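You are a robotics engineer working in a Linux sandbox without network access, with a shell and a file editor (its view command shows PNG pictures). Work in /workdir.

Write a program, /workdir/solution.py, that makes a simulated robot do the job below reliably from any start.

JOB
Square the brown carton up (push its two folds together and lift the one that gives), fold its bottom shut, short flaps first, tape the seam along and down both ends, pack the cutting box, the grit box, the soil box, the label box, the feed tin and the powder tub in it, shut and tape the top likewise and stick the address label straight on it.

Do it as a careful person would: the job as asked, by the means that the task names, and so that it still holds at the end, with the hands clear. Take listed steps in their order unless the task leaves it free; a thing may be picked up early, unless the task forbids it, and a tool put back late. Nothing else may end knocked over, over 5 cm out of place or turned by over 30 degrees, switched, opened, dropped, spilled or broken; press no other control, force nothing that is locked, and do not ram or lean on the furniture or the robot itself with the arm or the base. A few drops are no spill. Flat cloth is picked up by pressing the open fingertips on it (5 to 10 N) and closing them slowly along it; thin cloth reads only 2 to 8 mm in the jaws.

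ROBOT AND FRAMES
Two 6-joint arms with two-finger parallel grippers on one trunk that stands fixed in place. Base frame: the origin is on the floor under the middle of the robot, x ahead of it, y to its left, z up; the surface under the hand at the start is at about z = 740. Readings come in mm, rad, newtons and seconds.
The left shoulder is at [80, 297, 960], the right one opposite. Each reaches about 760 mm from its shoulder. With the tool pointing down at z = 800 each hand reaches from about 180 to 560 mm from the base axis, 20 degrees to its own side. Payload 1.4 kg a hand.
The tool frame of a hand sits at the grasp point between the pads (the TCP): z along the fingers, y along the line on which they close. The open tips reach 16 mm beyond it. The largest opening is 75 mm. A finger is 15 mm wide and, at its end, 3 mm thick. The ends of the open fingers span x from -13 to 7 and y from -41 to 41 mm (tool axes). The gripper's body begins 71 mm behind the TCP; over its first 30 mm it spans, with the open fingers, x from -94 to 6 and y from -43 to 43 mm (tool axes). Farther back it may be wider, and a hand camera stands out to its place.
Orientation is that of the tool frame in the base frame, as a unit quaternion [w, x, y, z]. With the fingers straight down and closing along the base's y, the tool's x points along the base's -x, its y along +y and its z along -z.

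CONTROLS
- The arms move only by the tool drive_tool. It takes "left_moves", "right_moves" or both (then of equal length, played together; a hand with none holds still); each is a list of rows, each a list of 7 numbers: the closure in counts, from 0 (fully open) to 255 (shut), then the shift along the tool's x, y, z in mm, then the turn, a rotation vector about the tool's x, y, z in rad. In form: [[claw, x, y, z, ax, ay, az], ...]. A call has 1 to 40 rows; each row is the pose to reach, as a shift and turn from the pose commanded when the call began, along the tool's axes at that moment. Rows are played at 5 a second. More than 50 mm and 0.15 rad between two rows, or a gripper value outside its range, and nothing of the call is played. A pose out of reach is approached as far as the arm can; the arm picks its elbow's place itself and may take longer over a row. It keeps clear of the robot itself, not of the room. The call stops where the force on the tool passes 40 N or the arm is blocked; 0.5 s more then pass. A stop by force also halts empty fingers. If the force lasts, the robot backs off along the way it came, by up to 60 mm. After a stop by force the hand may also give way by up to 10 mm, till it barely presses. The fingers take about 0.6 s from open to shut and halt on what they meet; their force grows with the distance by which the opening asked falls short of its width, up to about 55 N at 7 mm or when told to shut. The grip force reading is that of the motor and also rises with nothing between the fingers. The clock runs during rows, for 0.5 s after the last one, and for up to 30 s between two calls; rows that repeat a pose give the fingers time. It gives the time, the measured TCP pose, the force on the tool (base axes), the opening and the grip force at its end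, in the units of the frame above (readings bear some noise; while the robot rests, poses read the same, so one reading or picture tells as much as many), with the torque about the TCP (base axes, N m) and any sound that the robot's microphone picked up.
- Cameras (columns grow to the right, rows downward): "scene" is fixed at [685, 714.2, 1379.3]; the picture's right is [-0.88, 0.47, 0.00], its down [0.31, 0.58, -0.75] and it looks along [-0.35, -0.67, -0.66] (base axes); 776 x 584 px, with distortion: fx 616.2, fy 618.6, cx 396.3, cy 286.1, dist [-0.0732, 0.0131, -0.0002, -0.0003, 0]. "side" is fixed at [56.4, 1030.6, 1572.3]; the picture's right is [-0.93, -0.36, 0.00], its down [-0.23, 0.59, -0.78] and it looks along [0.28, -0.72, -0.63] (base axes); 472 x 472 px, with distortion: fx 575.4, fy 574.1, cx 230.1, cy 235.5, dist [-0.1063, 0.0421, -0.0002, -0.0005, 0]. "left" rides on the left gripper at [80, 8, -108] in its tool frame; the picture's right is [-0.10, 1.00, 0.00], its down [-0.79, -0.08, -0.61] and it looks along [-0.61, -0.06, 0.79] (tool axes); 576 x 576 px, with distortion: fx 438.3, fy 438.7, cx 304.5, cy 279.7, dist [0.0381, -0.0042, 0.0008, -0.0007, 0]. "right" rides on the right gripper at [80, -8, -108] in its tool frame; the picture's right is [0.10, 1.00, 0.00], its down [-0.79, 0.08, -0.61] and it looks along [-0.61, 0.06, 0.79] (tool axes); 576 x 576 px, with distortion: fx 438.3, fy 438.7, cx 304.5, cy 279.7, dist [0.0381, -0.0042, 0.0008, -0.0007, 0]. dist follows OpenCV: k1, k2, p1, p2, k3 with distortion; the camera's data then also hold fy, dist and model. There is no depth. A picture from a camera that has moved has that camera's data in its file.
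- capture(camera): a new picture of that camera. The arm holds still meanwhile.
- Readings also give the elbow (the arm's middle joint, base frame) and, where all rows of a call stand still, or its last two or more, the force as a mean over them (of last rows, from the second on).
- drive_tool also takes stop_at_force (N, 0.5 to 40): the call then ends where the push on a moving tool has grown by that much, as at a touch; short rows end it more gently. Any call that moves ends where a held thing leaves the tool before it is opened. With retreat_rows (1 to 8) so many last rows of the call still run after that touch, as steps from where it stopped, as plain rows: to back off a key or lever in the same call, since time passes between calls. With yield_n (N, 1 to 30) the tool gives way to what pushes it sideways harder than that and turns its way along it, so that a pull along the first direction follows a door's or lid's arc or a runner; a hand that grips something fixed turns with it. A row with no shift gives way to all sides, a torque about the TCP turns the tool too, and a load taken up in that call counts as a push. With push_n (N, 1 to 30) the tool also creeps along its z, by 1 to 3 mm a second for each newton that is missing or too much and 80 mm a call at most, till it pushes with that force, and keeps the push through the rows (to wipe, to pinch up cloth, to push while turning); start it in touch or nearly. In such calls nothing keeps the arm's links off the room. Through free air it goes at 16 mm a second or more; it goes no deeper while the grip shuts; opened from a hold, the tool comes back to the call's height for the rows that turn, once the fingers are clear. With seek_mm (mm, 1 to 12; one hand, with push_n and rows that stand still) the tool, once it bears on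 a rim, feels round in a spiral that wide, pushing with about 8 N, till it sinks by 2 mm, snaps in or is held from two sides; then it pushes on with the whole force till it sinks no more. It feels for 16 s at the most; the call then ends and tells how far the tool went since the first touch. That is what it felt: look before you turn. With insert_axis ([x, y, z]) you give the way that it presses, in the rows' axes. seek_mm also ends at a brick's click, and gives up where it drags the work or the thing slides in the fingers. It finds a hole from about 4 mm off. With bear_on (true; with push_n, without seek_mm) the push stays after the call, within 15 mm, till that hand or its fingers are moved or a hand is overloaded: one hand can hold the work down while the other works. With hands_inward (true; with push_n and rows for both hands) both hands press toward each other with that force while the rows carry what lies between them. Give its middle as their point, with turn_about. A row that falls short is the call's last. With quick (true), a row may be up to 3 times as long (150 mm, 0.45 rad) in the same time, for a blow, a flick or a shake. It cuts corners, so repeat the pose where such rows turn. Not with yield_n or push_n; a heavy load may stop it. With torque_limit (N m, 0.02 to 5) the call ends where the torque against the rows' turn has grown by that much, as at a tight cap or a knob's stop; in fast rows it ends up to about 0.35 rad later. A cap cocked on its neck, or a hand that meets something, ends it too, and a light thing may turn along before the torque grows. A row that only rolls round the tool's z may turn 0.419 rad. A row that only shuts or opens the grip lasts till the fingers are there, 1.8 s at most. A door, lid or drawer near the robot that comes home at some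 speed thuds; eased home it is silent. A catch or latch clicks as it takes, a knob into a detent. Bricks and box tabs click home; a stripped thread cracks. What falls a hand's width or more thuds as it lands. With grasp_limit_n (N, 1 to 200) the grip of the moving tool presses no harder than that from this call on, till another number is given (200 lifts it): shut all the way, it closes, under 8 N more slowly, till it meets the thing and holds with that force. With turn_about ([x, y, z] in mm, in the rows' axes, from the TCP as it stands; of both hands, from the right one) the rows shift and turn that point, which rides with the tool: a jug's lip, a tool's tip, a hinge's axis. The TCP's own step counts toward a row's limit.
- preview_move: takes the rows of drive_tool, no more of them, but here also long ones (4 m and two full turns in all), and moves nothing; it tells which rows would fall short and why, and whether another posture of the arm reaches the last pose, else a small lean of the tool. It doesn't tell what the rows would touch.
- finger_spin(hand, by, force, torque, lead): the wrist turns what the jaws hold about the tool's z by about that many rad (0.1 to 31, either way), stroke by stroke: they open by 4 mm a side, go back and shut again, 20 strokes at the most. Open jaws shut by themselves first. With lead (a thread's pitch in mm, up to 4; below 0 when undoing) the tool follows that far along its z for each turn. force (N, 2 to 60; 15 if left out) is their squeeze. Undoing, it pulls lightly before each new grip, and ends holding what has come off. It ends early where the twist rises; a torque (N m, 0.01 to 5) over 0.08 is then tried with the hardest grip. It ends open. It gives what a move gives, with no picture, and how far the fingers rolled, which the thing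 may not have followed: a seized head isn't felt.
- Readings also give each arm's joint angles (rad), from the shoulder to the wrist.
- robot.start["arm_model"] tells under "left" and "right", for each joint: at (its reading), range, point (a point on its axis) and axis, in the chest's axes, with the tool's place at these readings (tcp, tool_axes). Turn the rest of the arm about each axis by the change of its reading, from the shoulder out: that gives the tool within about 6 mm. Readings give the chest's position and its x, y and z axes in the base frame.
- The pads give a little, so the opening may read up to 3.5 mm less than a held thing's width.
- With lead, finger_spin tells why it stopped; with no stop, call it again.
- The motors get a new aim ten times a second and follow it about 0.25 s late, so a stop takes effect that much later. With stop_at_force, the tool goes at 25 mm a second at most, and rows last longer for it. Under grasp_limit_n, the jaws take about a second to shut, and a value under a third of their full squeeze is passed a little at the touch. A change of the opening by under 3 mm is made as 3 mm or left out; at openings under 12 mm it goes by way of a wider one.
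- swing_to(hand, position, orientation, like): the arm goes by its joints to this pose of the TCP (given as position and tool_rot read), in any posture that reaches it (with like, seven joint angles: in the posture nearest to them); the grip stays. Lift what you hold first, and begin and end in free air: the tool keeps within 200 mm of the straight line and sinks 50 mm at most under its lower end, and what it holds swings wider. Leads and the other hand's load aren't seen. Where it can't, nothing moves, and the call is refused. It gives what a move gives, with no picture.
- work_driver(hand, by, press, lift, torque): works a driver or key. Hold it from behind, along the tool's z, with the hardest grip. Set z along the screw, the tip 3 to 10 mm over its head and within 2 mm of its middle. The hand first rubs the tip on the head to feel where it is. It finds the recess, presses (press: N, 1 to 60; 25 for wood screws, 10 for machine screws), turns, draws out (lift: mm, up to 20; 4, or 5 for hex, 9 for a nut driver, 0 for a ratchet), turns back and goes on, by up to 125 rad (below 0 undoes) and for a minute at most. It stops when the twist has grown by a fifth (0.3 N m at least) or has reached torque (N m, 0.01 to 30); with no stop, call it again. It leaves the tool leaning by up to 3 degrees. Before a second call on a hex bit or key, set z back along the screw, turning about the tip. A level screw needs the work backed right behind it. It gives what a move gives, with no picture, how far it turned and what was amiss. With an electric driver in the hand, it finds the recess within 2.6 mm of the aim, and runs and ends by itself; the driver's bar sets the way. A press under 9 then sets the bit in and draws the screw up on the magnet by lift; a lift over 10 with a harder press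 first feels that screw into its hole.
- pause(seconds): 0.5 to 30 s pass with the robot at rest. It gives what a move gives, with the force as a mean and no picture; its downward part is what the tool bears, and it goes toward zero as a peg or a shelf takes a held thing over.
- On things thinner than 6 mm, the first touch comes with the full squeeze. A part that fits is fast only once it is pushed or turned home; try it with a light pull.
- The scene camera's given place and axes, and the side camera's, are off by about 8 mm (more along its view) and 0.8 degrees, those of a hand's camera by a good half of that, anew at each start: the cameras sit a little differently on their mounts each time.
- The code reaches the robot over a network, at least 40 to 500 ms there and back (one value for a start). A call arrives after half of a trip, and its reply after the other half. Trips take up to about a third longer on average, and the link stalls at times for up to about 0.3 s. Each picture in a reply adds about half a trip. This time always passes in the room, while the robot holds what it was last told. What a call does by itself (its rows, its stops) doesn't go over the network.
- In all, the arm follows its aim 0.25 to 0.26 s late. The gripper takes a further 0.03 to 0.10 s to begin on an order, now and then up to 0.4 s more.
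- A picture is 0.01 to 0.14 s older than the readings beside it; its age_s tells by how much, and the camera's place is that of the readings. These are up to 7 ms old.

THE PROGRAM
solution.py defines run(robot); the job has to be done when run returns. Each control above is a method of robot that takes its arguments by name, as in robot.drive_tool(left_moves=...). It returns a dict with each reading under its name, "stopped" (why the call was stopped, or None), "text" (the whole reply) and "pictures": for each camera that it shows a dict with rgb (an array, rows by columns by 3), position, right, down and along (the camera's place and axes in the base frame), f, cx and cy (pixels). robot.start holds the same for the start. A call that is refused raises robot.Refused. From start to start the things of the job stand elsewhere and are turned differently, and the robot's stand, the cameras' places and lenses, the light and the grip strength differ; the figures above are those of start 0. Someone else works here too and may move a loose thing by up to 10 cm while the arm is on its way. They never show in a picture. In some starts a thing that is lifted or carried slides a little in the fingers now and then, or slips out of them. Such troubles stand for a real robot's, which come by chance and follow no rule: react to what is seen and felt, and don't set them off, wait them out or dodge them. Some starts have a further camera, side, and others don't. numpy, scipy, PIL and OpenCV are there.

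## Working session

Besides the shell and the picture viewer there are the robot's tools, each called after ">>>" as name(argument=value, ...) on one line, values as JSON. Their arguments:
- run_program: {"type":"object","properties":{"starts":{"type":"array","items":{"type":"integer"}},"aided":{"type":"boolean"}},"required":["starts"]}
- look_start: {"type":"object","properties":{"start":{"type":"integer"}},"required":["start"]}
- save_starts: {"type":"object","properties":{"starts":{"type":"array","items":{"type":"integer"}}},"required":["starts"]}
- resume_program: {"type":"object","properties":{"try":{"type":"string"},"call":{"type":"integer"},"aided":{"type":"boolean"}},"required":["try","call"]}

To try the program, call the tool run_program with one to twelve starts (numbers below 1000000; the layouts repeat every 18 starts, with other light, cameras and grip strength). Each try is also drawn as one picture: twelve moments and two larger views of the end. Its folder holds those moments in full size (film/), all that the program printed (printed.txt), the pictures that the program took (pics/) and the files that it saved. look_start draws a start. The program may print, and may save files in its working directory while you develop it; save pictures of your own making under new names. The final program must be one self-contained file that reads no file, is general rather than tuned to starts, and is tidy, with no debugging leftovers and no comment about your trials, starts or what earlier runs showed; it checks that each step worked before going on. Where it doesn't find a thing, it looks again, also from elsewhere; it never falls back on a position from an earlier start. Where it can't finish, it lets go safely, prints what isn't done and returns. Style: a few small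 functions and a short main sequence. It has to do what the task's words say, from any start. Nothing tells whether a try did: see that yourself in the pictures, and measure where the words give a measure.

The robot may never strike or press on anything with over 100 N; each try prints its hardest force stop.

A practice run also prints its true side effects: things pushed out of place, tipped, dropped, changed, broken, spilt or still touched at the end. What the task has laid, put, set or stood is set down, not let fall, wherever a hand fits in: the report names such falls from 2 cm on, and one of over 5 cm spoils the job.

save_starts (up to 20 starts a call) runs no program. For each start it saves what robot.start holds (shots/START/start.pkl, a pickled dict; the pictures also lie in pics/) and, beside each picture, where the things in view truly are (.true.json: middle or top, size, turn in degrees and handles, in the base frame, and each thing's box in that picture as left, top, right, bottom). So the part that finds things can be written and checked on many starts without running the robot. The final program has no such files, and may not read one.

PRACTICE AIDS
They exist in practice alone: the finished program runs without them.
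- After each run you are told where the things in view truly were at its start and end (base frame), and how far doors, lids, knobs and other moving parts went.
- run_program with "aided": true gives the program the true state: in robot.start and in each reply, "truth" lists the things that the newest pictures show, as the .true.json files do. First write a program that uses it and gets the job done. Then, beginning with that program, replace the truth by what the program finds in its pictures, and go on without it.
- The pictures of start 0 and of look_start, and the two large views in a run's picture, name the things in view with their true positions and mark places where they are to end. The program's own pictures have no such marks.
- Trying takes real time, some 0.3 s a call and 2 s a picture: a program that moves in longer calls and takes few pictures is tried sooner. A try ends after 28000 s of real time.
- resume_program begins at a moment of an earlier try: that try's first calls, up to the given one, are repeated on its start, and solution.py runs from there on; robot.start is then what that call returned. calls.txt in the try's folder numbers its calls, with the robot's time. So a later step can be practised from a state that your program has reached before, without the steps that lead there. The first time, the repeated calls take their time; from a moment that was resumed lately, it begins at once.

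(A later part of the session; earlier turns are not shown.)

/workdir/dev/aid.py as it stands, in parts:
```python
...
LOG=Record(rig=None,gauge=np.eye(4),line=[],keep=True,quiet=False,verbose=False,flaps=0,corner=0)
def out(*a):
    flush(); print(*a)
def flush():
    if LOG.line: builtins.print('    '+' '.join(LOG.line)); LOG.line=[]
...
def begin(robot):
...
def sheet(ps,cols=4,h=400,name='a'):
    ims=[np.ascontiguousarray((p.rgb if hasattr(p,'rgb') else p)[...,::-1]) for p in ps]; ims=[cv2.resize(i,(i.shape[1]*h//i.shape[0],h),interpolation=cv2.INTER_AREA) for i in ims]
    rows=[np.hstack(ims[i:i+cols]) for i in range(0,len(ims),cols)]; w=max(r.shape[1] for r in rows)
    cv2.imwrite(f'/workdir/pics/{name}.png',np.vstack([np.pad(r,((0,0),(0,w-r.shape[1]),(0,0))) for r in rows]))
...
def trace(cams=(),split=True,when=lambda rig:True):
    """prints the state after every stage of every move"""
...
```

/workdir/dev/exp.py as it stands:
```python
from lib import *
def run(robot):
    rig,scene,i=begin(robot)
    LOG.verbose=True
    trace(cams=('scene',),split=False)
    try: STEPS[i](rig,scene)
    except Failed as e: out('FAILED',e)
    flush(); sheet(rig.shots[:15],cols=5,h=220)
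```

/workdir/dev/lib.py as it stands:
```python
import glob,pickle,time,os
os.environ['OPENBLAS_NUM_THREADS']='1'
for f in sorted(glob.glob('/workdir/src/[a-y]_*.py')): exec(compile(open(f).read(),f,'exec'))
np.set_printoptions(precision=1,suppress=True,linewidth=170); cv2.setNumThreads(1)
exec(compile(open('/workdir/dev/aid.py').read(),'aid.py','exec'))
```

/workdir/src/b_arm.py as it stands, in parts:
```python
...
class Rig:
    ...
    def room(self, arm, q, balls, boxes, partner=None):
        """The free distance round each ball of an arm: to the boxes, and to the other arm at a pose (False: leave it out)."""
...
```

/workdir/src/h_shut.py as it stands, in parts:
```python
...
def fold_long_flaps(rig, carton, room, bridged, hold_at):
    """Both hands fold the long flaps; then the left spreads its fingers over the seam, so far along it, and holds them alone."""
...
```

```bash
cd /workdir; cat src/j_pack.py; cat src/f_square.py
```

```text
# ---------------------------------------------------------------- packing

# The places in the carton: away from the robot, and along the seam.
GOODS = {'powder tub': (17, -93), 'label box': (-4, 26), 'feed tin': (54, -49),
         'soil box': (-52, -69), 'cutting box': (-57, 34), 'grit box': (53, 25)}


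def spins(item):
    """The turns that leave an item as it is."""
    return pose(R=turn(Z, np.arange(0, 360, 20 if item.half[0] == item.half[1] else 180)))


def grips(item):
    """Hand poses in an item's frame, and how ill each suits."""
    length, width, height = item.half
    ways = A(list(itertools.product(np.r_[-56, -48, -42, -36, -30:31:10], np.unique(A([-1, -.5, 0, .5, 1]) * (length - 12) * (length > width)))))
    points = ways[:, 1:] * X + max(height - 12, 5) * Z
    return placed(points, turn(Y, ways[:, 0]) @ DOWN, (-1, 0, 7)), norm(ways / (50, 40)) ** 2


def reach_costs(rig, arm, poses, boxes, width):
    return rig.strain(arm, poses.reshape(-1, 4, 4), boxes, width=width, partner=False, point=BEYOND).reshape(poses.shape[:-2])


def open_for(item):
    return min(75, 2 * item.half[1] + 30)


def table_holds(rig, arm, item, frames, room, rolls=(0,)):
    """For an item at each of the frames and each grip: the best hand pose and its cost."""
    rolls = np.repeat(rolls, len(spins(item)))
    stances = np.resize(spins(item), (len(rolls), 4, 4)) @ placed(5 * Z, turn(X, rolls), 5 * Z)
    poses = (frames[:, None] @ stances)[:, None] @ grips(item)[0][:, None]
    costs = np.maximum(*[reach_costs(rig, arm, moved(poses, lift * Z), room, open_for(item)) for lift in (0, 55)]) + (rolls / 8) ** 2
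    return np.take_along_axis(poses, costs.argmin(2)[..., None, None, None], 2)[:, :, 0], costs.min(2)


def shaft(carton):
    """Thick walls round the inside of the open carton."""
    return [box(carton.wall(k) @ pose((15 - CARD / 2, 0, np.sign(carton.T[2, 2]) * FLAP / 2)), (30, (WIDTH, LENGTH)[k % 2], HEIGHT + FLAP))
            for k in range(4)]


def packing_paths(rig, arm, item, carton, boxes):
    """For each grip the best way down between the flaps to the item's place, and its cost."""
    (across, along), (_, width, height), frame = GOODS[item.name], item.half, level_frame(carton)
    side, rolls, (holds, dislike) = np.sign(across), A([0, 9, 18]), grips(item)
    edge = (across - side * width, along, TABLE + 9)
    rests = frame @ placed(A(edge), turn(Y, -side * rolls), (-side * width, 0, -height)) @ pose(R=turn(Z, 90))
    finals = (rests[:, None] @ spins(item)).reshape(-1, 4, 4) @ holds[:, None]
    sides, ends = boxes + shaft(carton)[1::2], shaft(carton)[::2]
    costs = sum(reach_costs(rig, arm, finals, near, 2 * width + 8) for near in (sides, ends)) + np.repeat(rolls / 18, len(spins(item)))
    picks = np.argsort(costs, axis=1)[:, :2]
    finals, costs = np.take_along_axis(finals, picks[..., None, None], 1), np.take_along_axis(costs, picks, 1)
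    lifts, shifts, leans = A([(220, 1, 1), (145, 1, .6), (85, 1, .2), (46, 0, 0), (0, 0, 0)]).T[..., None]
    outward = np.cross(unit(pos(frame) - (60, 300 * arm.side, 0)), Z)
    paths = A([pose(pos(finals)[:, :, None] + lifts * Z + shifts * times(ori(frame), (-.4 * across, shift, 0)),
                    rot(np.radians(lean * leans) * outward) @ ori(finals)[:, :, None]) for shift in (-20, 0, 20) for lean in (0, 25)])
    paths = np.moveaxis(paths, 0, 1).reshape(len(holds), -1, 5, 4, 4)
    costs = np.tile(costs, 6) + reach_costs(rig, arm, paths[:, :, :3], sides + ends, 2 * width + 8).max(2) + np.repeat([0, .3] * 3, 2)
    return paths[np.arange(len(holds)), costs.argmin(1)], costs.min(1) + dislike


def spare_places(scene, item, keep_off, near, count):
    """Free places for an item on the table, those nearest to a point first, and how cramped they are."""
    spots = A(list(itertools.product(range(200, 681, 20), range(-100, 501, 20), (0,) if len(spins(item)) > 2 else (0, 45, 90, 135))), float)
    frames = flat_pose(spots, item.T[2, 3])
    points = apply(frames[:, None], rim(item.half))
    cramped = (np.maximum(0, 26 - clearance(points, scene.boxes(item.name), table=False).min(1)) / 8) ** 2
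    cramped += (np.maximum(0, -clearance(points, keep_off, table=False).min(1)) / 4) ** 2 + (np.maximum(0, -scene.on_table(points).min(1)) / 4) ** 2
    cramped += norm(pos(frames) - near) / 200
    best = np.argsort(cramped)[:count // len(spins(item))]
    return frames[best], cramped[best]


def table_takes(rig, item, boxes):
    return {arm: table_holds(rig, arm, item, item.T[None], boxes, (0, -9, 9, -17, 17)) for arm in rig.arms}


def plan_shift(rig, scene, item, takes, keep_off, near, inward=None):
    """An arm, its grip and its path to a spare place, from where the item is easy to take again or to pack."""
    frames, cramped = spare_places(scene, item, keep_off, near, 200)
    puts, options = {arm: table_holds(rig, arm, item, frames, scene.boxes(item.name)) for arm in rig.arms}, []
    onward = np.min([(puts[arm][1] + (inward[arm] if inward else grips(item)[1])).min(1) for arm in rig.arms], axis=0)
    for arm, (poses, costs) in takes.items():
        total = costs + puts[arm][1] + (onward + cramped)[:, None] + grips(item)[1]
        i, k = np.unravel_index(total.argmin(), total.shape)
        path = moved(puts[arm][0][i, k], A([[55], [1]]) * Z)
        options.append(Record(cost=total[i, k] + 4, arm=arm, grip=inv(item.T) @ poses[0, k], path=path, place=frames[i]))
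    return min(options, key=lambda o: o.cost + way_cost(rig, scene, item, o))


def way_cost(rig, scene, item, plan):
    """How hard it is for the plan's arm to get from its rest to the item and on from there."""
    over = moved(item.T @ plan.grip, 55 * Z)
    ends = (rest_pose(plan.arm), plan.path[0])
    return sum(min(40, rig.route(plan.arm, end, over, scene.boxes(item.name), False)[1] / 3) for end in ends)


def plan_packing(rig, scene, item):
    """An arm, its grip and its path into the carton, or else to a place from where the item can be packed."""
    takes, options, inward = table_takes(rig, item, scene.boxes(item.name)), [], {}
    for arm, (poses, costs) in takes.items():
        paths, inward[arm] = packing_paths(rig, arm, item, scene.carton, scene.room(item.name) + packed_boxes(scene))
        k = (costs[0] + inward[arm]).argmin()
        options.append(Record(cost=costs[0, k] + inward[arm][k], arm=arm, grip=inv(item.T) @ poses[0, k], path=paths[k], place=None))
    if min(o.cost for o in options) > 13:
        options.append(plan_shift(rig, scene, item, takes, [], pos(scene.carton.T), inward))
    return min(options, key=lambda o: o.cost + way_cost(rig, scene, item, o))


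def packed_boxes(scene):
    frame = level_frame(scene.carton)
    return [box(frame @ pose((*GOODS[name], TABLE + 8 + SIZES[name][2] / 2), turn(Z, 90)), A(SIZES[name]) - 8) for name in scene.packed]


def easiest(rig, scene, names):
    """The item that is easiest to take, with a liking for the order of the names."""
    def cost(item):
        return min((table_holds(rig, arm, item, item.T[None], scene.boxes(item.name), (0, -17, 17))[1][0] + grips(item)[1]).min()
                   for arm in rig.arms) + 2 * names.index(item.name)
    return min((scene.things[name] for name in names), key=cost)


def grasp(rig, scene, arm, name, grip, width, force):
    """Takes a thing with the hand at a pose in its frame, if it is still in its place; otherwise finds it anew."""
    item, before = scene.things[name], scene.things[name].T

    def unmoved(seen):
        return seen and norm(pos(seen.T) - pos(before)) < 12 and apart(ori(seen.T), ori(before)) < 10
    arm.width, arm.point = min(75, width + 30), np.zeros(3)
    rig.travel(arm, moved(before @ grip, 55 * Z), scene.boxes(), rest=1)
    seen = refit([rig.shoot(arm.hand)], item)
    if unmoved(seen):
        item.T = between(before, seen.T, .7)
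    elif unmoved(see_thing(rig, scene, name)):
        rig.travel(arm, moved(item.T @ grip, 55 * Z), scene.boxes())
    else:
        return False
    rig.move({arm: moved(item.T @ grip, 28 * Z)}, speed=80)
    rig.settle(arm, within=1.5, tries=2)
    rig.move({arm: item.T @ grip}, speed=50)
    rig.settle(arm, within=2, tries=1)
    rig.grip(arm, 0, grasp_limit_n=force)
    note('grip', name, arm.opening, width)  # DEV
    arm.least, arm.hold = width - 9, grip @ pose(pos(inv(item.T @ grip) @ arm.T) * (1, 0, 1))
    if abs(arm.opening - width) < 7:
        arm.held = item
        return True
    rig.grip(arm, min(75, width + 30), grasp_limit_n=200)
    rig.move({arm: moved(arm.aim, 55 * Z)})
    see_thing(rig, scene, name)
    return False


def let_go(rig, arm, width):
    arm.held, arm.load, arm.weight = None, [], 0
    rig.grip(arm, min(75, width), grasp_limit_n=200)


def find_dropped(rig, scene, arm):
    """Finds what has slipped out of a hand, in the carton or on the table."""
    item, T = arm.held, arm.T @ inv(arm.hold)
    item.T = flat_pose(A([*pos(T)[:2], heading(T[:3, 0])]), TABLE + item.half[2])
    let_go(rig, arm, 2 * item.half[1] + 8)
    over = (np.abs(apply(inv(scene.carton.T), pos(T))[:2]) < (LENGTH / 2, WIDTH / 2)).all()
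    if over and item.name in GOODS and scene.carton.T[2, 2] < -.5:
        scene.packed.append(scene.things.pop(item.name).name)
    else:
        see_thing(rig, scene, item.name)


def ease_down(rig, arm, goal):
    """Lowers what is held; if it lands on a neighbour, feels round for the gap."""
    rig.move({arm: moved(goal, 12 * Z)}, speed=40, rest=1)
    for bearing in range(0, 720, 80):
        height = arm.T[2, 3] - goal[2, 3]
        if height < 19:
            break
        note('feel', round(height))  # DEV
        rig.move({arm: moved(goal, (height - 12) * Z + times(turn(Z, bearing), (8 + bearing / 60) * X))}, speed=40, rest=1)
    rig.move({arm: moved(arm.aim, (max(goal[2, 3], arm.T[2, 3] - 19) - arm.aim[2, 3]) * Z)}, speed=40, rest=1)


def release(rig, arm, width):
    """Opens the jaws a little and draws them off; if the thing has come along, sets it down again and opens them wider."""
    at, jaws = arm.aim, arm.aim[:3, 1]
    for play in (8, 18, 30):
        let_go(rig, arm, width + play)
        rig.move({arm: moved(at, np.outer((20, 50), Z) - 20 * jaws[2] * jaws)}, speed=70)
        if play < 30:
            rig.grip(arm, 0, grasp_limit_n=9)
            if arm.opening < 12:
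                return let_go(rig, arm, 0)
            note('came along', arm.opening)  # DEV
            rig.move({arm: at}, speed=60)


def transfer(rig, scene, item, plan):
    """Takes an item and sets it down at the end of the plan's path."""
    arm, (length, width, height) = plan.arm, item.half
    park(rig, rig.other(arm), scene.boxes())
    note('cost', item.name[:4] + arm.hand[0] + ('' if plan.place is None else '>'), plan.cost)  # DEV
    if not grasp(rig, scene, arm, item.name, plan.grip, 2 * width, 9):
        return
    arm.load = [(*apply(inv(plan.grip), x * (length - width) * X), np.hypot(width, height)) for x in (-1, 0, 1)]
    path = plan.path @ inv(plan.grip) @ arm.hold
    rig.move({arm: moved(arm.aim, 55 * Z)}, speed=100)
    rig.travel(arm, path[0], scene.boxes(item.name), speed=170)
    if plan.place is None:
        rig.move({arm: path[:-2]}, speed=90)
    rig.move({arm: path[-2]}, speed=60)
    rig.settle(arm, within=2, tries=2)
    ease_down(rig, arm, path[-1])
    release(rig, arm, 2 * width)
    if plan.place is None:
        rig.move({arm: path[-3::-1]}, speed=90)
        scene.packed.append(scene.things.pop(item.name).name)
    else:
        item.T = plan.place


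def packing_spot(scene):
    """A free place near the carton's own from where the left hand reaches all of its floor."""
    frames = moved(scene.spot, A(list(itertools.product(range(-40, 21, 10), range(0, 81, 10), [0]))))
    cost = norm(pos(frames) - pos(scene.spot)) / 40 + (np.maximum(0, norm(pos(frames) - (60, 300, 0)) - 478) / 12) ** 2
    cost += crowding(frames, rim(A([90, 125])), scene.room(*GOODS), 35) / 3 + crowding(frames, rim(A([90, 125])), scene.room(), 25)
    cost += crowding(frames, rim(A([90, 125])), [item for name, item in scene.things.items() if name in GOODS], 75) / 20
    return frames[(cost + (np.maximum(0, 95 - scene.on_table(pos(frames))) / 8) ** 2).argmin()]


def pack(rig, scene):
    for _ in range(14):
        names = [name for name in GOODS if name in scene.things]
        if not names:
            return
        bring(rig, scene, 22, packing_spot(scene))
        item = easiest(rig, scene, names)
        transfer(rig, scene, item, plan_packing(rig, scene, item))
        see_carton(rig, scene, shift=40, flaps=10)
    raise Failed('not all goods are packed')


def working_zone(scene, goal):
    """Boxes round where the carton and the hands will pass."""
    flat = [box(T, (450, 200, 300)) for T in between(scene.carton.T, goal.T, (.5, 1))] + [box(goal.T, (510, 200, 120))]
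    return flat + [box(scene.spot @ pose((x, y, TABLE)), (across, along, 200)) for x, y, across, along in ((-35, 0, 330, 290), (0, -5, 94, 354))]


def make_room(rig, scene):
    """Lays the gun ready and moves goods out of the carton's way."""
    fixed = scene.room(GUN, *GOODS)
    scene.spot = work_spot(scene, fixed)
    zone = working_zone(scene, elbow_room(scene, fixed))
    scene.handy = handy_place(rig, scene, zone)
    shift_gun(rig, scene, scene.handy)
    park(rig, rig.right, scene.boxes())
    for _ in range(8):
        names = [name for name, item in scene.things.items() if name in GOODS and clearance(apply(item.T, rim(item.half)), zone, False).min() < -10]
        if not names:
            return
        item = easiest(rig, scene, names)
        plan = plan_shift(rig, scene, item, table_takes(rig, item, scene.boxes(item.name)), zone, pos(item.T))
        if norm(pos(plan.place) - pos(item.T)) < 15:
            return
        transfer(rig, scene, item, plan)

# ---------------------------------------------------------------- squaring up

TIP_CORNERS = A([(x, y, 16) for x in (-8, 6) for y in (-3, 3)], float)


def lying(fold, across, corner):
    """The carton on its long wall with its left fold at `fold`, opened to `corner`."""
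    R = axes(np.cross(across, Z), across)
    return Carton(pose(fold + R @ (LENGTH / 2 * X + WIDTH / 2 * A([cos(corner), sin(corner), 0])), R), corner)


def folds(carton):
    """The left and the right fold of a lying carton."""
    half = LENGTH / 2 * X + WIDTH / 2 * A([cos(carton.corner), sin(carton.corner), 0])
    return apply(carton.T, -half), apply(carton.T, half)


def leading_edge(R, way):
    """The point of the shut fingertips that is foremost along a way."""
    ahead = TIP_CORNERS @ times(R.swapaxes(-1, -2), way)[..., None]
    weights = np.exp(2 * (ahead - ahead.max(-2, keepdims=True)))
    return (weights * TIP_CORNERS).sum(-2) / weights.sum(-2)


def fingertip_path(rig, arm, stages, stiffness=1., partner=None, turns=ORIENTATIONS):
    """Poses for the shut fingertips through stages of (place, force, boxes, cost of each orientation)."""
    costs = []
    for i, (place, force, boxes, liking) in enumerate(stages):
        liking = liking + np.zeros(len(turns))
        cost, fair = liking + 100., liking < 25
        poses = placed(place, turns[fair], leading_edge(turns[fair], unit(force)))
        cost[fair] = liking[fair] + rig.strain(arm, poses, boxes, force, 0, False if partner is None else partner[i], TIP)
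        costs.append(cost)
    turns, worst = smoothest(turns, costs, stiffness)
    note('cost', 'tip', worst)  # DEV
    return placed(A([s[0] for s in stages]), turns, leading_edge(turns, unit(A([s[1] for s in stages]))))


def pointing(direction, slack):
    return (angle(ORIENTATIONS[:, :, 2], direction) / slack) ** 2


def poking(way, height):
    """How ill each orientation suits a poke at a height, with the fingertips on the table."""
    edge = times(ORIENTATIONS, leading_edge(ORIENTATIONS, way))
    rise = edge[:, 2] - (ORIENTATIONS[:, 2] @ TIP_CORNERS.T).min(-1)
    behind = edge @ way - (way @ ORIENTATIONS @ A([(x, y, 0) for x in (-17, 6) for y in (-6, 6)]).T).max(-1)
    return ((rise - height) / .7) ** 2 + np.maximum(0, 4 - behind) ** 2


def level_jaws(closing, leans):
    """Orientations that point down, close along the given level directions and lean round them."""
    closing = np.reshape(closing, (-1, 1, 3))
    z = times(rot(np.radians(leans)[:, None] * closing), -Z)
    return np.concatenate([axes(z, np.cross(way * closing, z)).reshape(-1, 3, 3) for way in (1, -1)])


def crowding(frames, points, room, need):
    """How badly points that ride on each of the frames lack free room round them."""
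    low = apply(frames[:, None], A(points, float)) * (1, 1, 0) + (TABLE + 20) * Z
    return (np.maximum(0, need - clearance(low, room, table=False).min(1)) / 5) ** 2


def elbow_room(scene, room):
    """A place near the flat carton's own that is handy for the arms and leaves room at its folds."""
    flat, steps = scene.carton, A(list(itertools.product(range(-130, 91, 10), range(-180, 91, 10), range(-12, 33, 4))), float)
    frames = pose(pos(flat.T) + steps * (1, 1, 0), turn(Z, steps[:, 2]) @ ori(flat.T))
    x, y, yaw = frames[:, 0, 3], frames[:, 1, 3], heading(-frames[:, :3, 2])
    cost = norm(steps / (60, 60, 15)) + (np.maximum(0, np.abs(x - 395) - 25) / 35) ** 2 + (np.maximum(0, np.abs(y + 155) - 20) / 18) ** 2
    cost += (np.maximum(0, np.abs(yaw + 3) - 5) / 6) ** 2 + (np.maximum(0, 85 - scene.on_table(pos(frames))) / 8) ** 2
    edge = rim(A([205, 137]))[:, [0, 2, 1]]
    best = np.argsort(cost)[:1500]
    cost, frames = cost[best], frames[best]
    cost += crowding(frames, edge, room, 16) + crowding(between(flat.T, frames, np.full(len(best), .5)), edge, room, 4)
    cost += crowding(frames, [(a, 0, b) for a in (-225, 225) for b in (-30, 0, 30)], room, 28)
    return flat.but(T=frames[cost.argmin()])


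def drag(rig, flat, goal, room):
    """Slides the flat carton with two spread fingertips on its middle."""
    arm, boxes = rig.right, room + flat.panels()
    frames = between(flat.T, goal.T, (0, .5, 1))
    turns = level_jaws(times(turn(Z, np.arange(-60, 61, 20)), flat.T[:3, 0] * (1, 1, 0)), np.arange(-30, 31, 10))
    paths = frames[:, None] @ inv(flat.T) @ placed(pos(flat.T) * (1, 1, 0) + (TABLE + 13) * Z, turns, TIP)
    costs = sum(rig.strain(arm, T, room, -10 * Z, 70, point=TIP) for T in paths) + (angle(turns[:, :, 2], -Z) / 30) ** 2
    path = paths[:, costs.argmin()]
    arm.width, arm.point = 70, TIP
    rig.travel(arm, moved(path[0], 25 * Z), boxes)
    pull = 4 * unit(pos(goal.T) - pos(flat.T)) - 10 * Z
    rig.move({arm: path[[0, 0, 1, 2, 2]]}, {arm: [0 * Z, -10 * Z, pull, pull, 0 * Z]}, speed=50)
    rig.move({arm: moved(path[2], 40 * Z)})


JAWS = 58.


def pocket(carton):
    """The right hand's pose at the right fold: one pad behind it and, once it has risen, the other fingertip on the upper wall."""
    across, corner = carton.T[:3, 0], carton.corner
    lean = np.interp(corner, (45, 80), (18, 25))
    drop = np.interp(corner, (6, 22), (9, JAWS * sin(lean)))
    back = np.tan(np.radians(min(lean, 90 - corner)))
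    tip = folds(carton)[1] + (CARD - drop) * Z + (CARD * sin(corner) - drop * back) * across
    return placed(tip, axes(-sin(lean) * across - cos(lean) * Z, np.cross(across, Z)), (-1, -JAWS / 2, 16))


def touch_table(rig, paths):
    """Lowers the fingertips from just over the table until they bear on it; tells how far below their aims that was."""
    rig.settle(*paths, within=1.5, tries=2)
    rig.move(paths, dict.fromkeys(paths, -3 * Z), speed=25, rest=2)
    return [arm.aim[2, 3] - arm.T[2, 3] for arm in paths]


def on_table(T, width):
    """The pose lowered or raised until the fingertips just touch the table."""
    corners = TIP_CORNERS + np.sign(TIP_CORNERS) * Y * width / 2
    return moved(T, (TABLE - apply(T, corners)[:, 2].min()) * Z)


def opening_plan(rig, carton, room, squeeze):
    """The carton's stages from its present corner to past square, and each hand's poses and forces."""
    left, right = rig.arms
    across, steps = carton.T[:3, 0], A([2, 6, 11, 20, 34, 48, 62, 75, 88, 100])
    corners = np.r_[carton.corner, steps[steps > carton.corner + 3]]
    stages = [lying(folds(carton)[0] - 5 * across, across, c) for c in corners]
    near, far = np.moveaxis(A([folds(c) for c in stages]), 1, 0)
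    push, hold = (np.interp(corners, steps, table)[:, None] for table in
                  ((squeeze, squeeze, 16, 11, 9, 7, 6, 5, 4, 3), (0, 0, 0, 0, 1, 2, 3, 4, 5, 7)))
    push = push * unit(near - far) - hold * times(turn(-np.cross(Z, across), corners), across)
    resist = -(push @ across)[:, None] * across - np.interp(corners, (11, 34), (7, 3))[:, None] * Z
    stop = fingertip_path(rig, left, [(near[0], resist[0], room + stages[k].panels(), poking(across, 3.5)) for k in (0, -1)], 1000)[0]
    left.width, left.point, right.width, right.point = 0, leading_edge(ori(stop), across), JAWS, TIP
    lifted = A([pocket(c) for c in stages])
    lifted[0] = on_table(lifted[0], JAWS) if carton.corner < 4 else lifted[0]
    return stages, {left: A([on_table(stop, 0)] * len(stages)), right: lifted}, {left: resist, right: push}


def at_stage(table, index):
    return {arm: rows[index] for arm, rows in table.items()}


def meet_folds(rig, carton, paths, boxes):
    """Sets the fingertips down beside both folds and brings them in touch; corrects the paths by where the table is felt."""
    left, right = rig.arms
    across = carton.T[:3, 0]
    downs = {left: moved(paths[left][0], -3 * across), right: moved(paths[right][0], 14 * across)}
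    for arm, T in downs.items():
        rig.travel(arm, moved(T, 30 * Z), boxes)
    rig.move({arm: moved(T, 9 * Z) for arm, T in downs.items()}, speed=60)
    low = rig.arms if carton.corner < 4 else [left]
    for arm, depth in zip(low, touch_table(rig, {arm: moved(downs[arm], -2 * Z) for arm in low})):
        paths[arm] = moved(paths[arm], (-2 - depth + 1.5 * (arm is right)) * Z)
    rig.move({right: moved(paths[right][0], 13 * across)}, {right: 0 * Z}, speed=20)
    rig.settle(right, tries=2)
    rig.move(at_stage(paths, 0), {left: 2 * across - 3 * Z, right: -2 * across}, speed=25)


def shove(rig, carton, distance):
    """While the right hand pins the carton open, the left comes off the table and pushes it to the right."""
    left, right = rig.arms
    across = carton.T[:3, 0]
    pin, start = -16 * Z - across, left.aim
    rig.move({right: [right.aim] * 2, left: start}, {right: pin, left: [left.force, 0 * Z]})
    rig.move({left: moved(start, A([[-12], [-16], [-6]]) * across + A([[1], [22], [22]]) * Z)}, speed=50)
    rig.move({left: moved(start, A([[-6], [distance - 6]]) * across + 22 * Z), right: moved(right.aim, A([[0], [distance]]) * across)},
             {left: 3 * across, right: -8 * Z}, speed=50)
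    rig.move({left: [left.aim, moved(left.aim, 30 * Z - 50 * across)], right: right.aim}, {left: [left.force, 0 * Z], right: pin}, speed=70)
    return carton.but(T=moved(carton.T, distance * across))


def open_up(rig, carton, room, squeeze):
    """Pushes the folds together and lifts the right one until the carton is past square. Gives None if it does not follow."""
    left, right = rig.arms
    stages, paths, forces = opening_plan(rig, carton, room, squeeze)
    across, done = carton.T[:3, 0], 0
    meet_folds(rig, carton, paths, room + carton.panels())
    for corner in (carton.corner, 34, 62, 88, 100):
        upto = sum(c.corner <= corner for c in stages)
        if upto > done:
            stopped = rig.move(at_stage(paths, slice(done, upto)), at_stage(forces, slice(done, upto)), speed=30 if corner < 40 else 50)
            ahead, done = right.ahead @ unit(forces[right][upto - 1]), upto
            note('ahead', corner, ahead)  # DEV
            if stopped or abs(ahead) > 26:
                if ahead < 0:
                    rig.move(at_stage(paths, np.arange(done)[::-1]), {arm: 5 * unit(f[0]) for arm, f in forces.items()}, speed=60)
                rig.move({arm: moved(arm.aim, A([[0], [50]]) * Z - 20 * arm.side * across) for arm in rig.arms}, dict.fromkeys(rig.arms, 0 * Z), speed=60)
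                return None
    opened = shove(rig, stages[-1], np.clip(stages[-1].T[1, 3] + 125, 0, 120))
    rig.travel(left, moved(left.aim, 130 * Z - 110 * across - 40 * X), room + opened.panels())
    return opened


def set_creases(rig, carton, room, seconds):
    """With the right fold between the fingers, leans the carton well past square, holds it there and lets it spring back."""
    arm = rig.right
    start, across = folds(carton)[0], unit(carton.T[:3, 0] * [1, 1, 0])
    stages = [lying(start, across, c) for c in np.r_[np.linspace(carton.corner, 135, 4), np.linspace(135, 91, 4)[1:]]]
    forces = -A([15, 11, 7, 4, 3, 2, 0])[:, None] * Z
    path = A([pocket(c) for c in stages])
    if not arm.force.any():
        arm.width, arm.point = JAWS, TIP
        rig.travel(arm, moved(path[0], 20 * (across + Z)), room + carton.panels())
        rig.move({arm: path[0]}, speed=40)
    rig.move({arm: path[:4]}, {arm: forces[:4]}, speed=60)
    rig.wait(seconds)
    rig.move({arm: path[4:]}, {arm: forces[4:]}, speed=60)
    rig.move({arm: moved(path[-1], A([12 * Z + 8 * across, 45 * (Z + across)]))})
    return stages[-1].but(corner=90.)


def lay_ready(rig, scene):
    """Drags the flat carton to where the hands can get at its folds."""
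    for slack in (6, 12, 20):
        goal = elbow_room(scene, scene.room())
        if norm(pos(goal.T) - pos(scene.carton.T)) < 25 and apart(ori(goal.T), ori(scene.carton.T)) < slack:
            return
        drag(rig, scene.carton, goal, scene.room())
        see_carton(rig, scene, [goal])


def see_lying(rig, scene, likely):
    """The lying carton, whether it has stayed open or sunk back."""
    fold, across = folds(scene.carton)[0], scene.carton.T[:3, 0]
    return see_carton(rig, scene, [likely, lying(fold, across, 10.), lying(fold, across, 45.)], corner=20)


def square_up(rig, scene):
    see_carton(rig, scene)
    for squeeze in (26, 28, 30, 30, 30, 30, 30):
        carton = scene.carton
        if carton.corner < 4:
            lay_ready(rig, scene)
        opened = carton if carton.corner > 79 else open_up(rig, scene.carton, scene.room(), squeeze)
        if opened:
            scene.carton = set_creases(rig, opened, scene.room(), np.clip((90 - carton.corner) / 3, .5, 4))
        if see_lying(rig, scene, scene.carton.but(corner=85.) if opened else scene.carton).corner > 86:
            return
    raise Failed('the carton does not stay square')
```

```bash
cd /workdir; printf 'from lib import *\ndef run(robot):\n    play(robot, stop=5)\n' > dev/exp.py; rm -f dev/log* pics/a.png; cat dev/stub.py; ls runs | tail -5; ls dev/states | grep '^13-' | tail -20
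```

```text
import sys; sys.path.insert(0,'/workdir/dev')
def run(robot):
    import contextlib, traceback, os
    with open(f'/workdir/dev/log_{os.getpid()}.txt','a',buffering=1) as f, contextlib.redirect_stdout(f):
        try:
            import exp
            exp.run(robot)
        except Exception: traceback.print_exc(file=f)
144_start13
145_start17
146_start17
147_start13
148_start13
13-6671_0_56_129.90_243.6_243.8.pkl
13-6671_0_56_130.50_243.7_243.5.pkl
13-6671_0_56_130.60_243.4_243.2.pkl
13-6671_1_101_215.20_500.5_245.8.pkl
13-6671_1_137_255.40_266.2_383.2.pkl
13-6671_1_141_291.10_385.9_246.9.pkl
13-6671_2_144_311.00_317.3_277.6.pkl
13-6671_2_187_393.50_309.1_268.8.pkl
13-6671_3_167_365.20_257.3_254.2.pkl
13-6671_3_211_451.50_268.2_264.1.pkl
13-6671_4_233_504.80_274.9_271.3.pkl
13-6671_5_598_1316.10_308.1_551.9.pkl
13-6671_6_634_1399.00_317.3_298.4.pkl
```

>>> resume_program(try="143_start13", call=167, aided=true)

```text
start 13: the program ran to its end; ended at 987 s after 265 calls; force stops 0; side effects: pk carton back bottom is still touched; pk carton front bottom is still touched; picture: runs/149_start13/film.png
truly, at the start (base frame, mm): brown carton middle [525.0, -135.0, 742.0], turned -90.0 degrees; cutting box middle [449.0, 236.0, 760.0], turned 109.0 degrees; brown carton inside top [480.0, -135.0, 828.0], turned -90.0 degrees; grit box middle [453.0, 90.0, 759.0], turned 177.0 degrees; soil box middle [636.0, 256.0, 760.0], turned 85.0 degrees; label box middle [370.0, 52.0, 752.0], turned -86.0 degrees; feed tin middle [598.0, 145.0, 759.0], turned -66.0 degrees; powder tub middle [729.0, 236.0, 760.0], turned 57.0 degrees; address label middle [750.0, -360.0, 815.0], turned -90.0 degrees; brown carton left bottom flap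 middle [435.0, -100.0, 749.0], turned to 0.0 degrees (shut 90.0, open 0.0); brown carton front bottom flap middle [431.0, -135.0, 742.0], turned to 0.0 degrees (shut 90.0, open 0.0); brown carton back bottom flap middle [431.0, -305.0, 752.0], turned to 0.0 degrees (shut 90.0, open 0.0); brown carton left wall middle [525.0, -100.0, 749.0], turned to 2.0 degrees (shut 90.0, open 0.0); brown carton right bottom flap middle [435.0, -340.0, 745.0], turned to -0.0 degrees (shut 90.0, open 0.0); brown carton back wall middle [525.0, -305.0, 752.0], turned to 178.0 degrees (shut 90.0, open 0.0); brown carton right wall middle [525.0, -340.0, 745.0], turned to 2.0 degrees (shut 90.0, open 0.0)
truly, at the end (base frame, mm): brown carton middle [411.0, -38.0, 876.0], turned -43.0 degrees; cutting box middle [449.0, 236.0, 760.0], turned 109.0 degrees; brown carton inside top [470.0, 26.0, 921.0], turned -43.0 degrees; grit box middle [548.0, 165.0, 759.0], turned 126.0 degrees; soil box middle [636.0, 256.0, 760.0], turned 85.0 degrees; label box middle [361.0, 166.0, 752.0], turned -93.0 degrees; feed tin middle [615.0, 160.0, 759.0], turned -74.0 degrees; powder tub middle [729.0, 236.0, 760.0], turned 57.0 degrees; address label middle [750.0, -360.0, 815.0], turned -90.0 degrees; brown carton front bottom flap middle [440.0, -7.0, 927.0], turned to 90.4 degrees (shut 90.0, open 0.0); brown carton left bottom flap middle [413.0, 76.0, 920.0], turned to 94.5 degrees (shut 90.0, open 0.0); brown carton back bottom flap middle [503.0, 54.0, 927.0], turned to 90.4 degrees (shut 90.0, open 0.0); brown carton right bottom flap middle [530.0, -28.0, 921.0], turned to 92.4 degrees (shut 90.0, open 0.0); brown carton back wall middle [532.0, 86.0, 876.0], turned to 91.7 degrees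 (shut 90.0, open 0.0); brown carton left wall middle [382.0, 106.0, 876.0], turned to 88.3 degrees (shut 90.0, open 0.0); brown carton right wall middle [561.0, -58.0, 876.0], turned to 88.3 degrees (shut 90.0, open 0.0)
truly, parts that move: brown carton left bottom flap turns from 90 (shut) to 0 (open) degrees: 0 at the start, 0 to 158.3 on the way, 94.5 at the end; brown carton front bottom flap turns from 90 (shut) to 0 (open) degrees: 0 at the start, -2.1 to 90.5 on the way, 90.4 at the end; brown carton back bottom flap turns from 90 (shut) to 0 (open) degrees: 0 at the start, -1.7 to 90.5 on the way, 90.4 at the end; brown carton left wall turns from 90 (shut) to 0 (open) degrees: 2 at the start, 2 to 95.4 on the way, 88.3 at the end; brown carton right bottom flap turns from 90 (shut) to 0 (open) degrees: -0 at the start, -0 to 154.1 on the way, 92.4 at the end; brown carton back wall turns from 90 (shut) to 0 (open) degrees: 178 at the start, 84.6 to 178 on the way, 91.7 at the end; brown carton right wall turns from 90 (shut) to 0 (open) degrees: 2 at the start, 2 to 95.4 on the way, 88.3 at the end; brown carton left top flap turns from 90 (shut) to 0 (open) degrees: 1.2 at the start, 0.9 to 1.2 on the way, 1 at the end
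```

```bash
cd /workdir; python3 dev/show.py | cut -c1-1500
```

```text
=== load 13-6671_3_167_365.20_257.3_254.2.pkl 365.20_257.4_254.1 |3@167 |4@221  c238 at 490 -48 h143 k92 f[93 69 95 90 0 0 1 0] | guess -52 -7 2 r5 | seen 2 0 2 r1 k0 f[-3 21 -5 0] q54/3 [astray left -15 -10 12 4] [wall -5 14 rip snap] [strip broke ] [wall -15] [no rip ] <290 stopped in row 3 (left hand): the arm was blocked (hand on something outside)>
Trouble: the tape gun is held up routel:19 c305 at 476 -93 h145 k88 f[92 53 95 50 0 0 1 0] | guess 16 46 0 r3 | seen 1 2 0 r0 k0 f[2 0 -4 1] q75/4 <316 stopped in row 22 (left hand): the arm was blocked (hand on something outside)> c324 at 504 -88 h148 k92 f[92 66 95 78 0 0 1 0] | guess -26 -3 0 r3 | seen 2 0 0 r1 k0 f[-2 24 -5 12] q66/3 [gun 7 0 0 1 76] <338 stopped in row 10 (left hand): the arm was blocked (hand on something outside)> [wall -54 59 rip snap] [strip broke ] [gun -4 0 0 9 75] <372 stopped in row 10 (left hand): the arm was blocked (hand on something outside)> <375 thud> <375 stopped in row 2 (right hand): the held thing left the tool>
Trouble: something slipped out of the right hand [tape gu 381 e98 -36 66 q10/3] routel:34 c390 at 464 39 h137 k88 f[92 42 94 53 0 0 1 -1] | guess 42 -127 0 r10 | seen 2 0 0 r0 k1 f[-14 0 -14 0] q76/4 gun:222(100 32 0)
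Trouble: the right arm does not get where it should gun:222(100 32 0)
Trouble: the right arm does not get where it should
FAILED 432 Failed('"seal" failed four times') end @432 sim 985
```

```bash
cd /workdir; cat dev/log*.txt | cut -c1-900 | head -12; ls runs/149_start13/ runs/149_start13/film | head -30
```

```text
=== load 13-6671_3_167_365.20_257.3_254.2.pkl 365.20_257.4_254.1
3 fold_in @167
    shear:1(0 30 -30 0) shear:1(1 0 30 180) shear:1(0 30 -30 0) shear:1(1 0 30 180) c183(410 -51 h144 k90 f1 -1 10 1) c201 tip:5 tip:6 tip:4 tip:5 c220(437 -55 h139 k88 f92 -2 95 -2)
4 seal @221
    tip:5 tip:5
  c238 at 490 -48 h143 k92 f[93 69 95 90 0 0 1 0] | guess -52 -7 2 r5 | seen 2 0 2 r1 k0 f[-3 21 -5 0] q54/3
    [gun 5 -1 -6 0 63] [gun 1 0 0 0 76] [wall 5] roll:0(136 -57 36) roll:1(-45 0 78) [astray left -15 -10 12 4] <267 snap> [wall -5 14 rip snap] [strip broke ] [gun 1 0 0 1 77] [wall -15] [no rip ] <290 stopped in row 3 (left hand): the arm was blocked (hand on something outside)>
Trouble: the tape gun is held up
    routel:19
  c305 at 476 -93 h145 k88 f[92 53 95 50 0 0 1 0] | guess 16 46 0 r3 | seen 1 2 0 r0 k0 f[2 0 -4 1] q75/4
    <316 stopped in row 22 (left hand): the arm was blocked (hand on something outside)>
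  c324 at 504 -88 h148 k92 f[92 66 95 78 0 0 1 0] | guess -26 -3 0 r3 | seen 2 0 0 r1 k0 f[-2 24 -5 12] q66/3
runs/149_start13/:
calls.txt
film
film.png
pics
printed.txt
solution.py

runs/149_start13/film:
00_361s.png
01_402s.png
02_445s.png
03_521s.png
04_569s.png
05_633s.png
06_683s.png
07_732s.png
08_812s.png
09_917s.png
10_939s.png
11_987s.png
```

View /workdir/runs/149_start13/film.png

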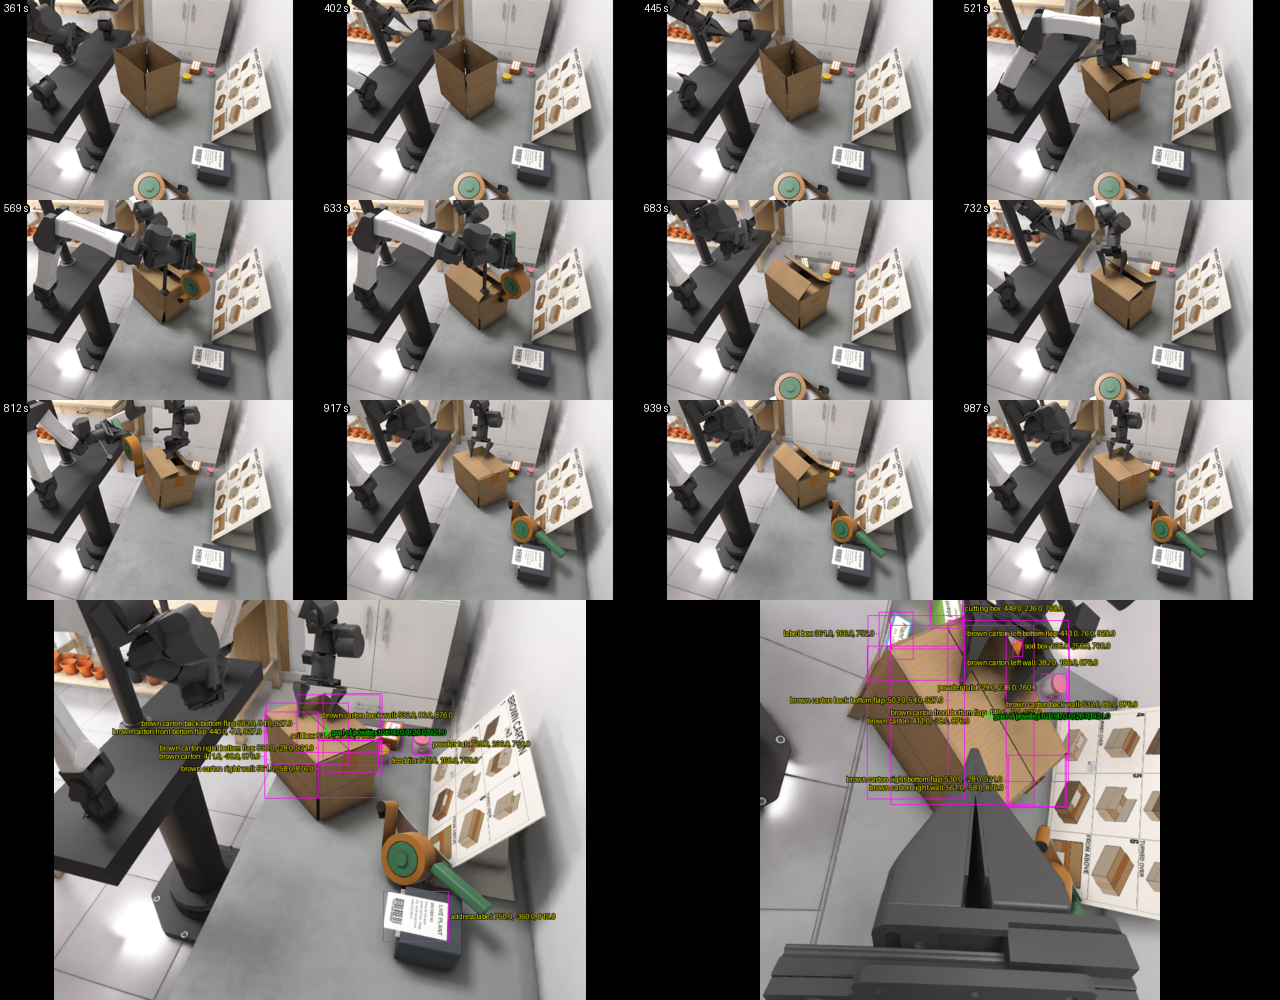

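```bash
cd /workdir; cat > dev/exp.py <<'E'
from lib import *
def run(robot):
    rig,scene,i=begin(robot)
    LOG.verbose=True
    trace(cams=('scene',),split=True)
    try: fold_long_flaps(rig, scene.carton, scene.room(), False, 15)
    except Failed as e: out('FAILED',e)
    flush(); sheet(rig.shots[:15],cols=5,h=280)
E
rm -f dev/log* pics/a.png
```

```text
(no output)
```

>>> resume_program(try="149_start13", call=221, aided=true)

```text
start 13: the program ran to its end; ended at 563 s after 59 calls; force stops 0; side effects: pk carton front bottom is still touched; pk carton back bottom is still touched; picture: runs/150_start13/film.png
truly, at the start (base frame, mm): brown carton middle [525.0, -135.0, 742.0], turned -90.0 degrees; cutting box middle [449.0, 236.0, 760.0], turned 109.0 degrees; brown carton inside top [480.0, -135.0, 828.0], turned -90.0 degrees; grit box middle [453.0, 90.0, 759.0], turned 177.0 degrees; soil box middle [636.0, 256.0, 760.0], turned 85.0 degrees; label box middle [370.0, 52.0, 752.0], turned -86.0 degrees; feed tin middle [598.0, 145.0, 759.0], turned -66.0 degrees; powder tub middle [729.0, 236.0, 760.0], turned 57.0 degrees; address label middle [750.0, -360.0, 815.0], turned -90.0 degrees; brown carton left bottom flap middle [435.0, -100.0, 749.0], turned to 0.0 degrees (shut 90.0, open 0.0); brown carton front bottom flap middle [431.0, -135.0, 742.0], turned to 0.0 degrees (shut 90.0, open 0.0); brown carton back bottom flap middle [431.0, -305.0, 752.0], turned to 0.0 degrees (shut 90.0, open 0.0); brown carton left wall middle [525.0, -100.0, 749.0], turned to 2.0 degrees (shut 90.0, open 0.0); brown carton right bottom flap middle [435.0, -340.0, 745.0], turned to -0.0 degrees (shut 90.0, open 0.0); brown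 carton back wall middle [525.0, -305.0, 752.0], turned to 178.0 degrees (shut 90.0, open 0.0); brown carton right wall middle [525.0, -340.0, 745.0], turned to 2.0 degrees (shut 90.0, open 0.0)
truly, at the end (base frame, mm): brown carton middle [440.0, -118.0, 876.0], turned -37.0 degrees; cutting box middle [449.0, 236.0, 760.0], turned 109.0 degrees; brown carton inside top [493.0, -48.0, 919.0], turned -37.0 degrees; grit box middle [500.0, 111.0, 759.0], turned 135.0 degrees; soil box middle [636.0, 256.0, 760.0], turned 85.0 degrees; label box middle [366.0, 159.0, 752.0], turned -90.0 degrees; feed tin middle [598.0, 145.0, 759.0], turned -66.0 degrees; powder tub middle [729.0, 236.0, 760.0], turned 57.0 degrees; address label middle [750.0, -360.0, 815.0], turned -90.0 degrees; brown carton right bottom flap middle [552.0, -95.0, 919.0], turned to 92.6 degrees (shut 90.0, open 0.0); brown carton left bottom flap middle [428.0, 2.0, 917.0], turned to 94.9 degrees (shut 90.0, open 0.0); brown carton front bottom flap middle [467.0, -83.0, 925.0], turned to 90.3 degrees (shut 90.0, open 0.0); brown carton left wall middle [392.0, 26.0, 874.0], turned to 92.1 degrees (shut 90.0, open 0.0); brown carton back bottom flap middle [515.0, -8.0, 936.0], turned to 73.2 degrees (shut 90.0, open 0.0); brown carton right wall middle [587.0, -120.0, 874.0], turned to 92.1 degrees (shut 90.0, open 0.0); brown carton back wall middle [539.0, 25.0, 872.0], turned to 87.9 degrees (shut 90.0, open 0.0)
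truly, parts that move: brown carton left bottom flap turns from 90 (shut) to 0 (open) degrees: 0 at the start, 0 to 158.3 on the way, 94.9 at the end; brown carton front bottom flap turns from 90 (shut) to 0 (open) degrees: 0 at the start, -2.1 to 90.4 on the way, 90.3 at the end; brown carton back bottom flap turns from 90 (shut) to 0 (open) degrees: 0 at the start, -1.7 to 90.4 on the way, 73.2 at the end; brown carton left wall turns from 90 (shut) to 0 (open) degrees: 2 at the start, 2 to 95.4 on the way, 92.1 at the end; brown carton right bottom flap turns from 90 (shut) to 0 (open) degrees: -0 at the start, -0 to 154.1 on the way, 92.6 at the end; brown carton back wall turns from 90 (shut) to 0 (open) degrees: 178 at the start, 84.6 to 178 on the way, 87.9 at the end; brown carton right wall turns from 90 (shut) to 0 (open) degrees: 2 at the start, 2 to 95.4 on the way, 92.1 at the end; brown carton left top flap turns from 90 (shut) to 0 (open) degrees: 1.2 at the start, 1.1 to 1.2 on the way, 1.1 at the end
```

```bash
cd /workdir; cat dev/log*.txt | cut -c1-300
```

```text
=== load 13-6671_4_221_497.40_273.8_270.6.pkl 497.40_274.0_270.5
    tip:5 tip:1 tip:5 routel:0 router:0
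437 -55 876 h139 k88 f[92 -2 95 -2] [227] l 496 51 985 e0 1 -5 r1 F6 -1 2 w0 | r 337 -113 990 e0 -1 -1 r0 F0 -3 1 w0
435 -57 876 h139 k88 f[92 2 95 2] [232] l 477 32 994 e-5 -4 0 r1 F-2 1 -1 w0 | r 351 -99 996 e2 0 -1 r1 F-5 2 -1 w0
435 -56 876 h139 k88 f[92 14 95 18] [236] l 467 20 992 e1 3 1 r0 F10 4 4 w0 | r 362 -82 993 e-3 -2 -1 r1 F-9 -4 0 w0
435 -57 876 h139 k88 f[92 41 95 46] [240] l 449 -2 980 e0 10 -6 r3 F2 6 3 w0 | r 378 -63 975 e-3 -3 -3 r1 F-9 -5 1 w0
435 -57 876 h139 k88 f[92 73 95 70] [244] l 436 -15 954 e-2 8 -6 r2 F8 1 6 w0 | r 388 -53 953 e-2 -2 -2 r1 F-8 -4 2 w0
436 -56 876 h139 k88 f[92 90 95 90] [248] l 439 -23 936 e5 2 2 r1 F2 0 10 w0 | r 392 -49 931 e-7 -2 0 r2 F-3 -2 9 w0
436 -56 876 h139 k88 f[92 90 95 90] [252] l 440 -26 936 e5 -1 2 r2 F2 -1 12 w0 | r 392 -49 931 e-7 -2 0 r1 F-2 -2 7 w0
480 -52 875 h144 k92 f[93 90 95 90] [256] l 441 -24 933 e6 1 -1 r2 F-1 0 9 w0 | r 500 -80 928 e41 20 -2 r12 F-3 2 11 w0
480 -53 875 h144 k92 f[93 90 95 90] [260] l 440 -24 933 e6 1 -1 r2 F0 2 10 w0 | r 499 -80 928 e40 20 -2 r12 F-4 0 13 w0
479 -53 875 h144 k92 f[93 90 95 90] [264] l 440 -25 935 e5 0 1 r2 F-1 1 3 w0
480 -54 875 h143 k92 f[93 75 95 90] [268] l 417 -60 936 e-11 -11 2 r3 F-5 2 2 w67
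480 -53 875 h143 k92 f[93 75 95 90] [272] l 416 -59 935 e-12 -9 1 r3 F-1 -1 17 w67
483 -50 874 h143 k92 f[93 73 95 90] [276] r 502 -78 928 e43 22 -3 r13 F0 2 7 w0
483 -50 874 h143 k92 f[93 73 95 90] [280] r 524 -113 941 e56 10 -51 r19 F-2 -1 0 w0
```

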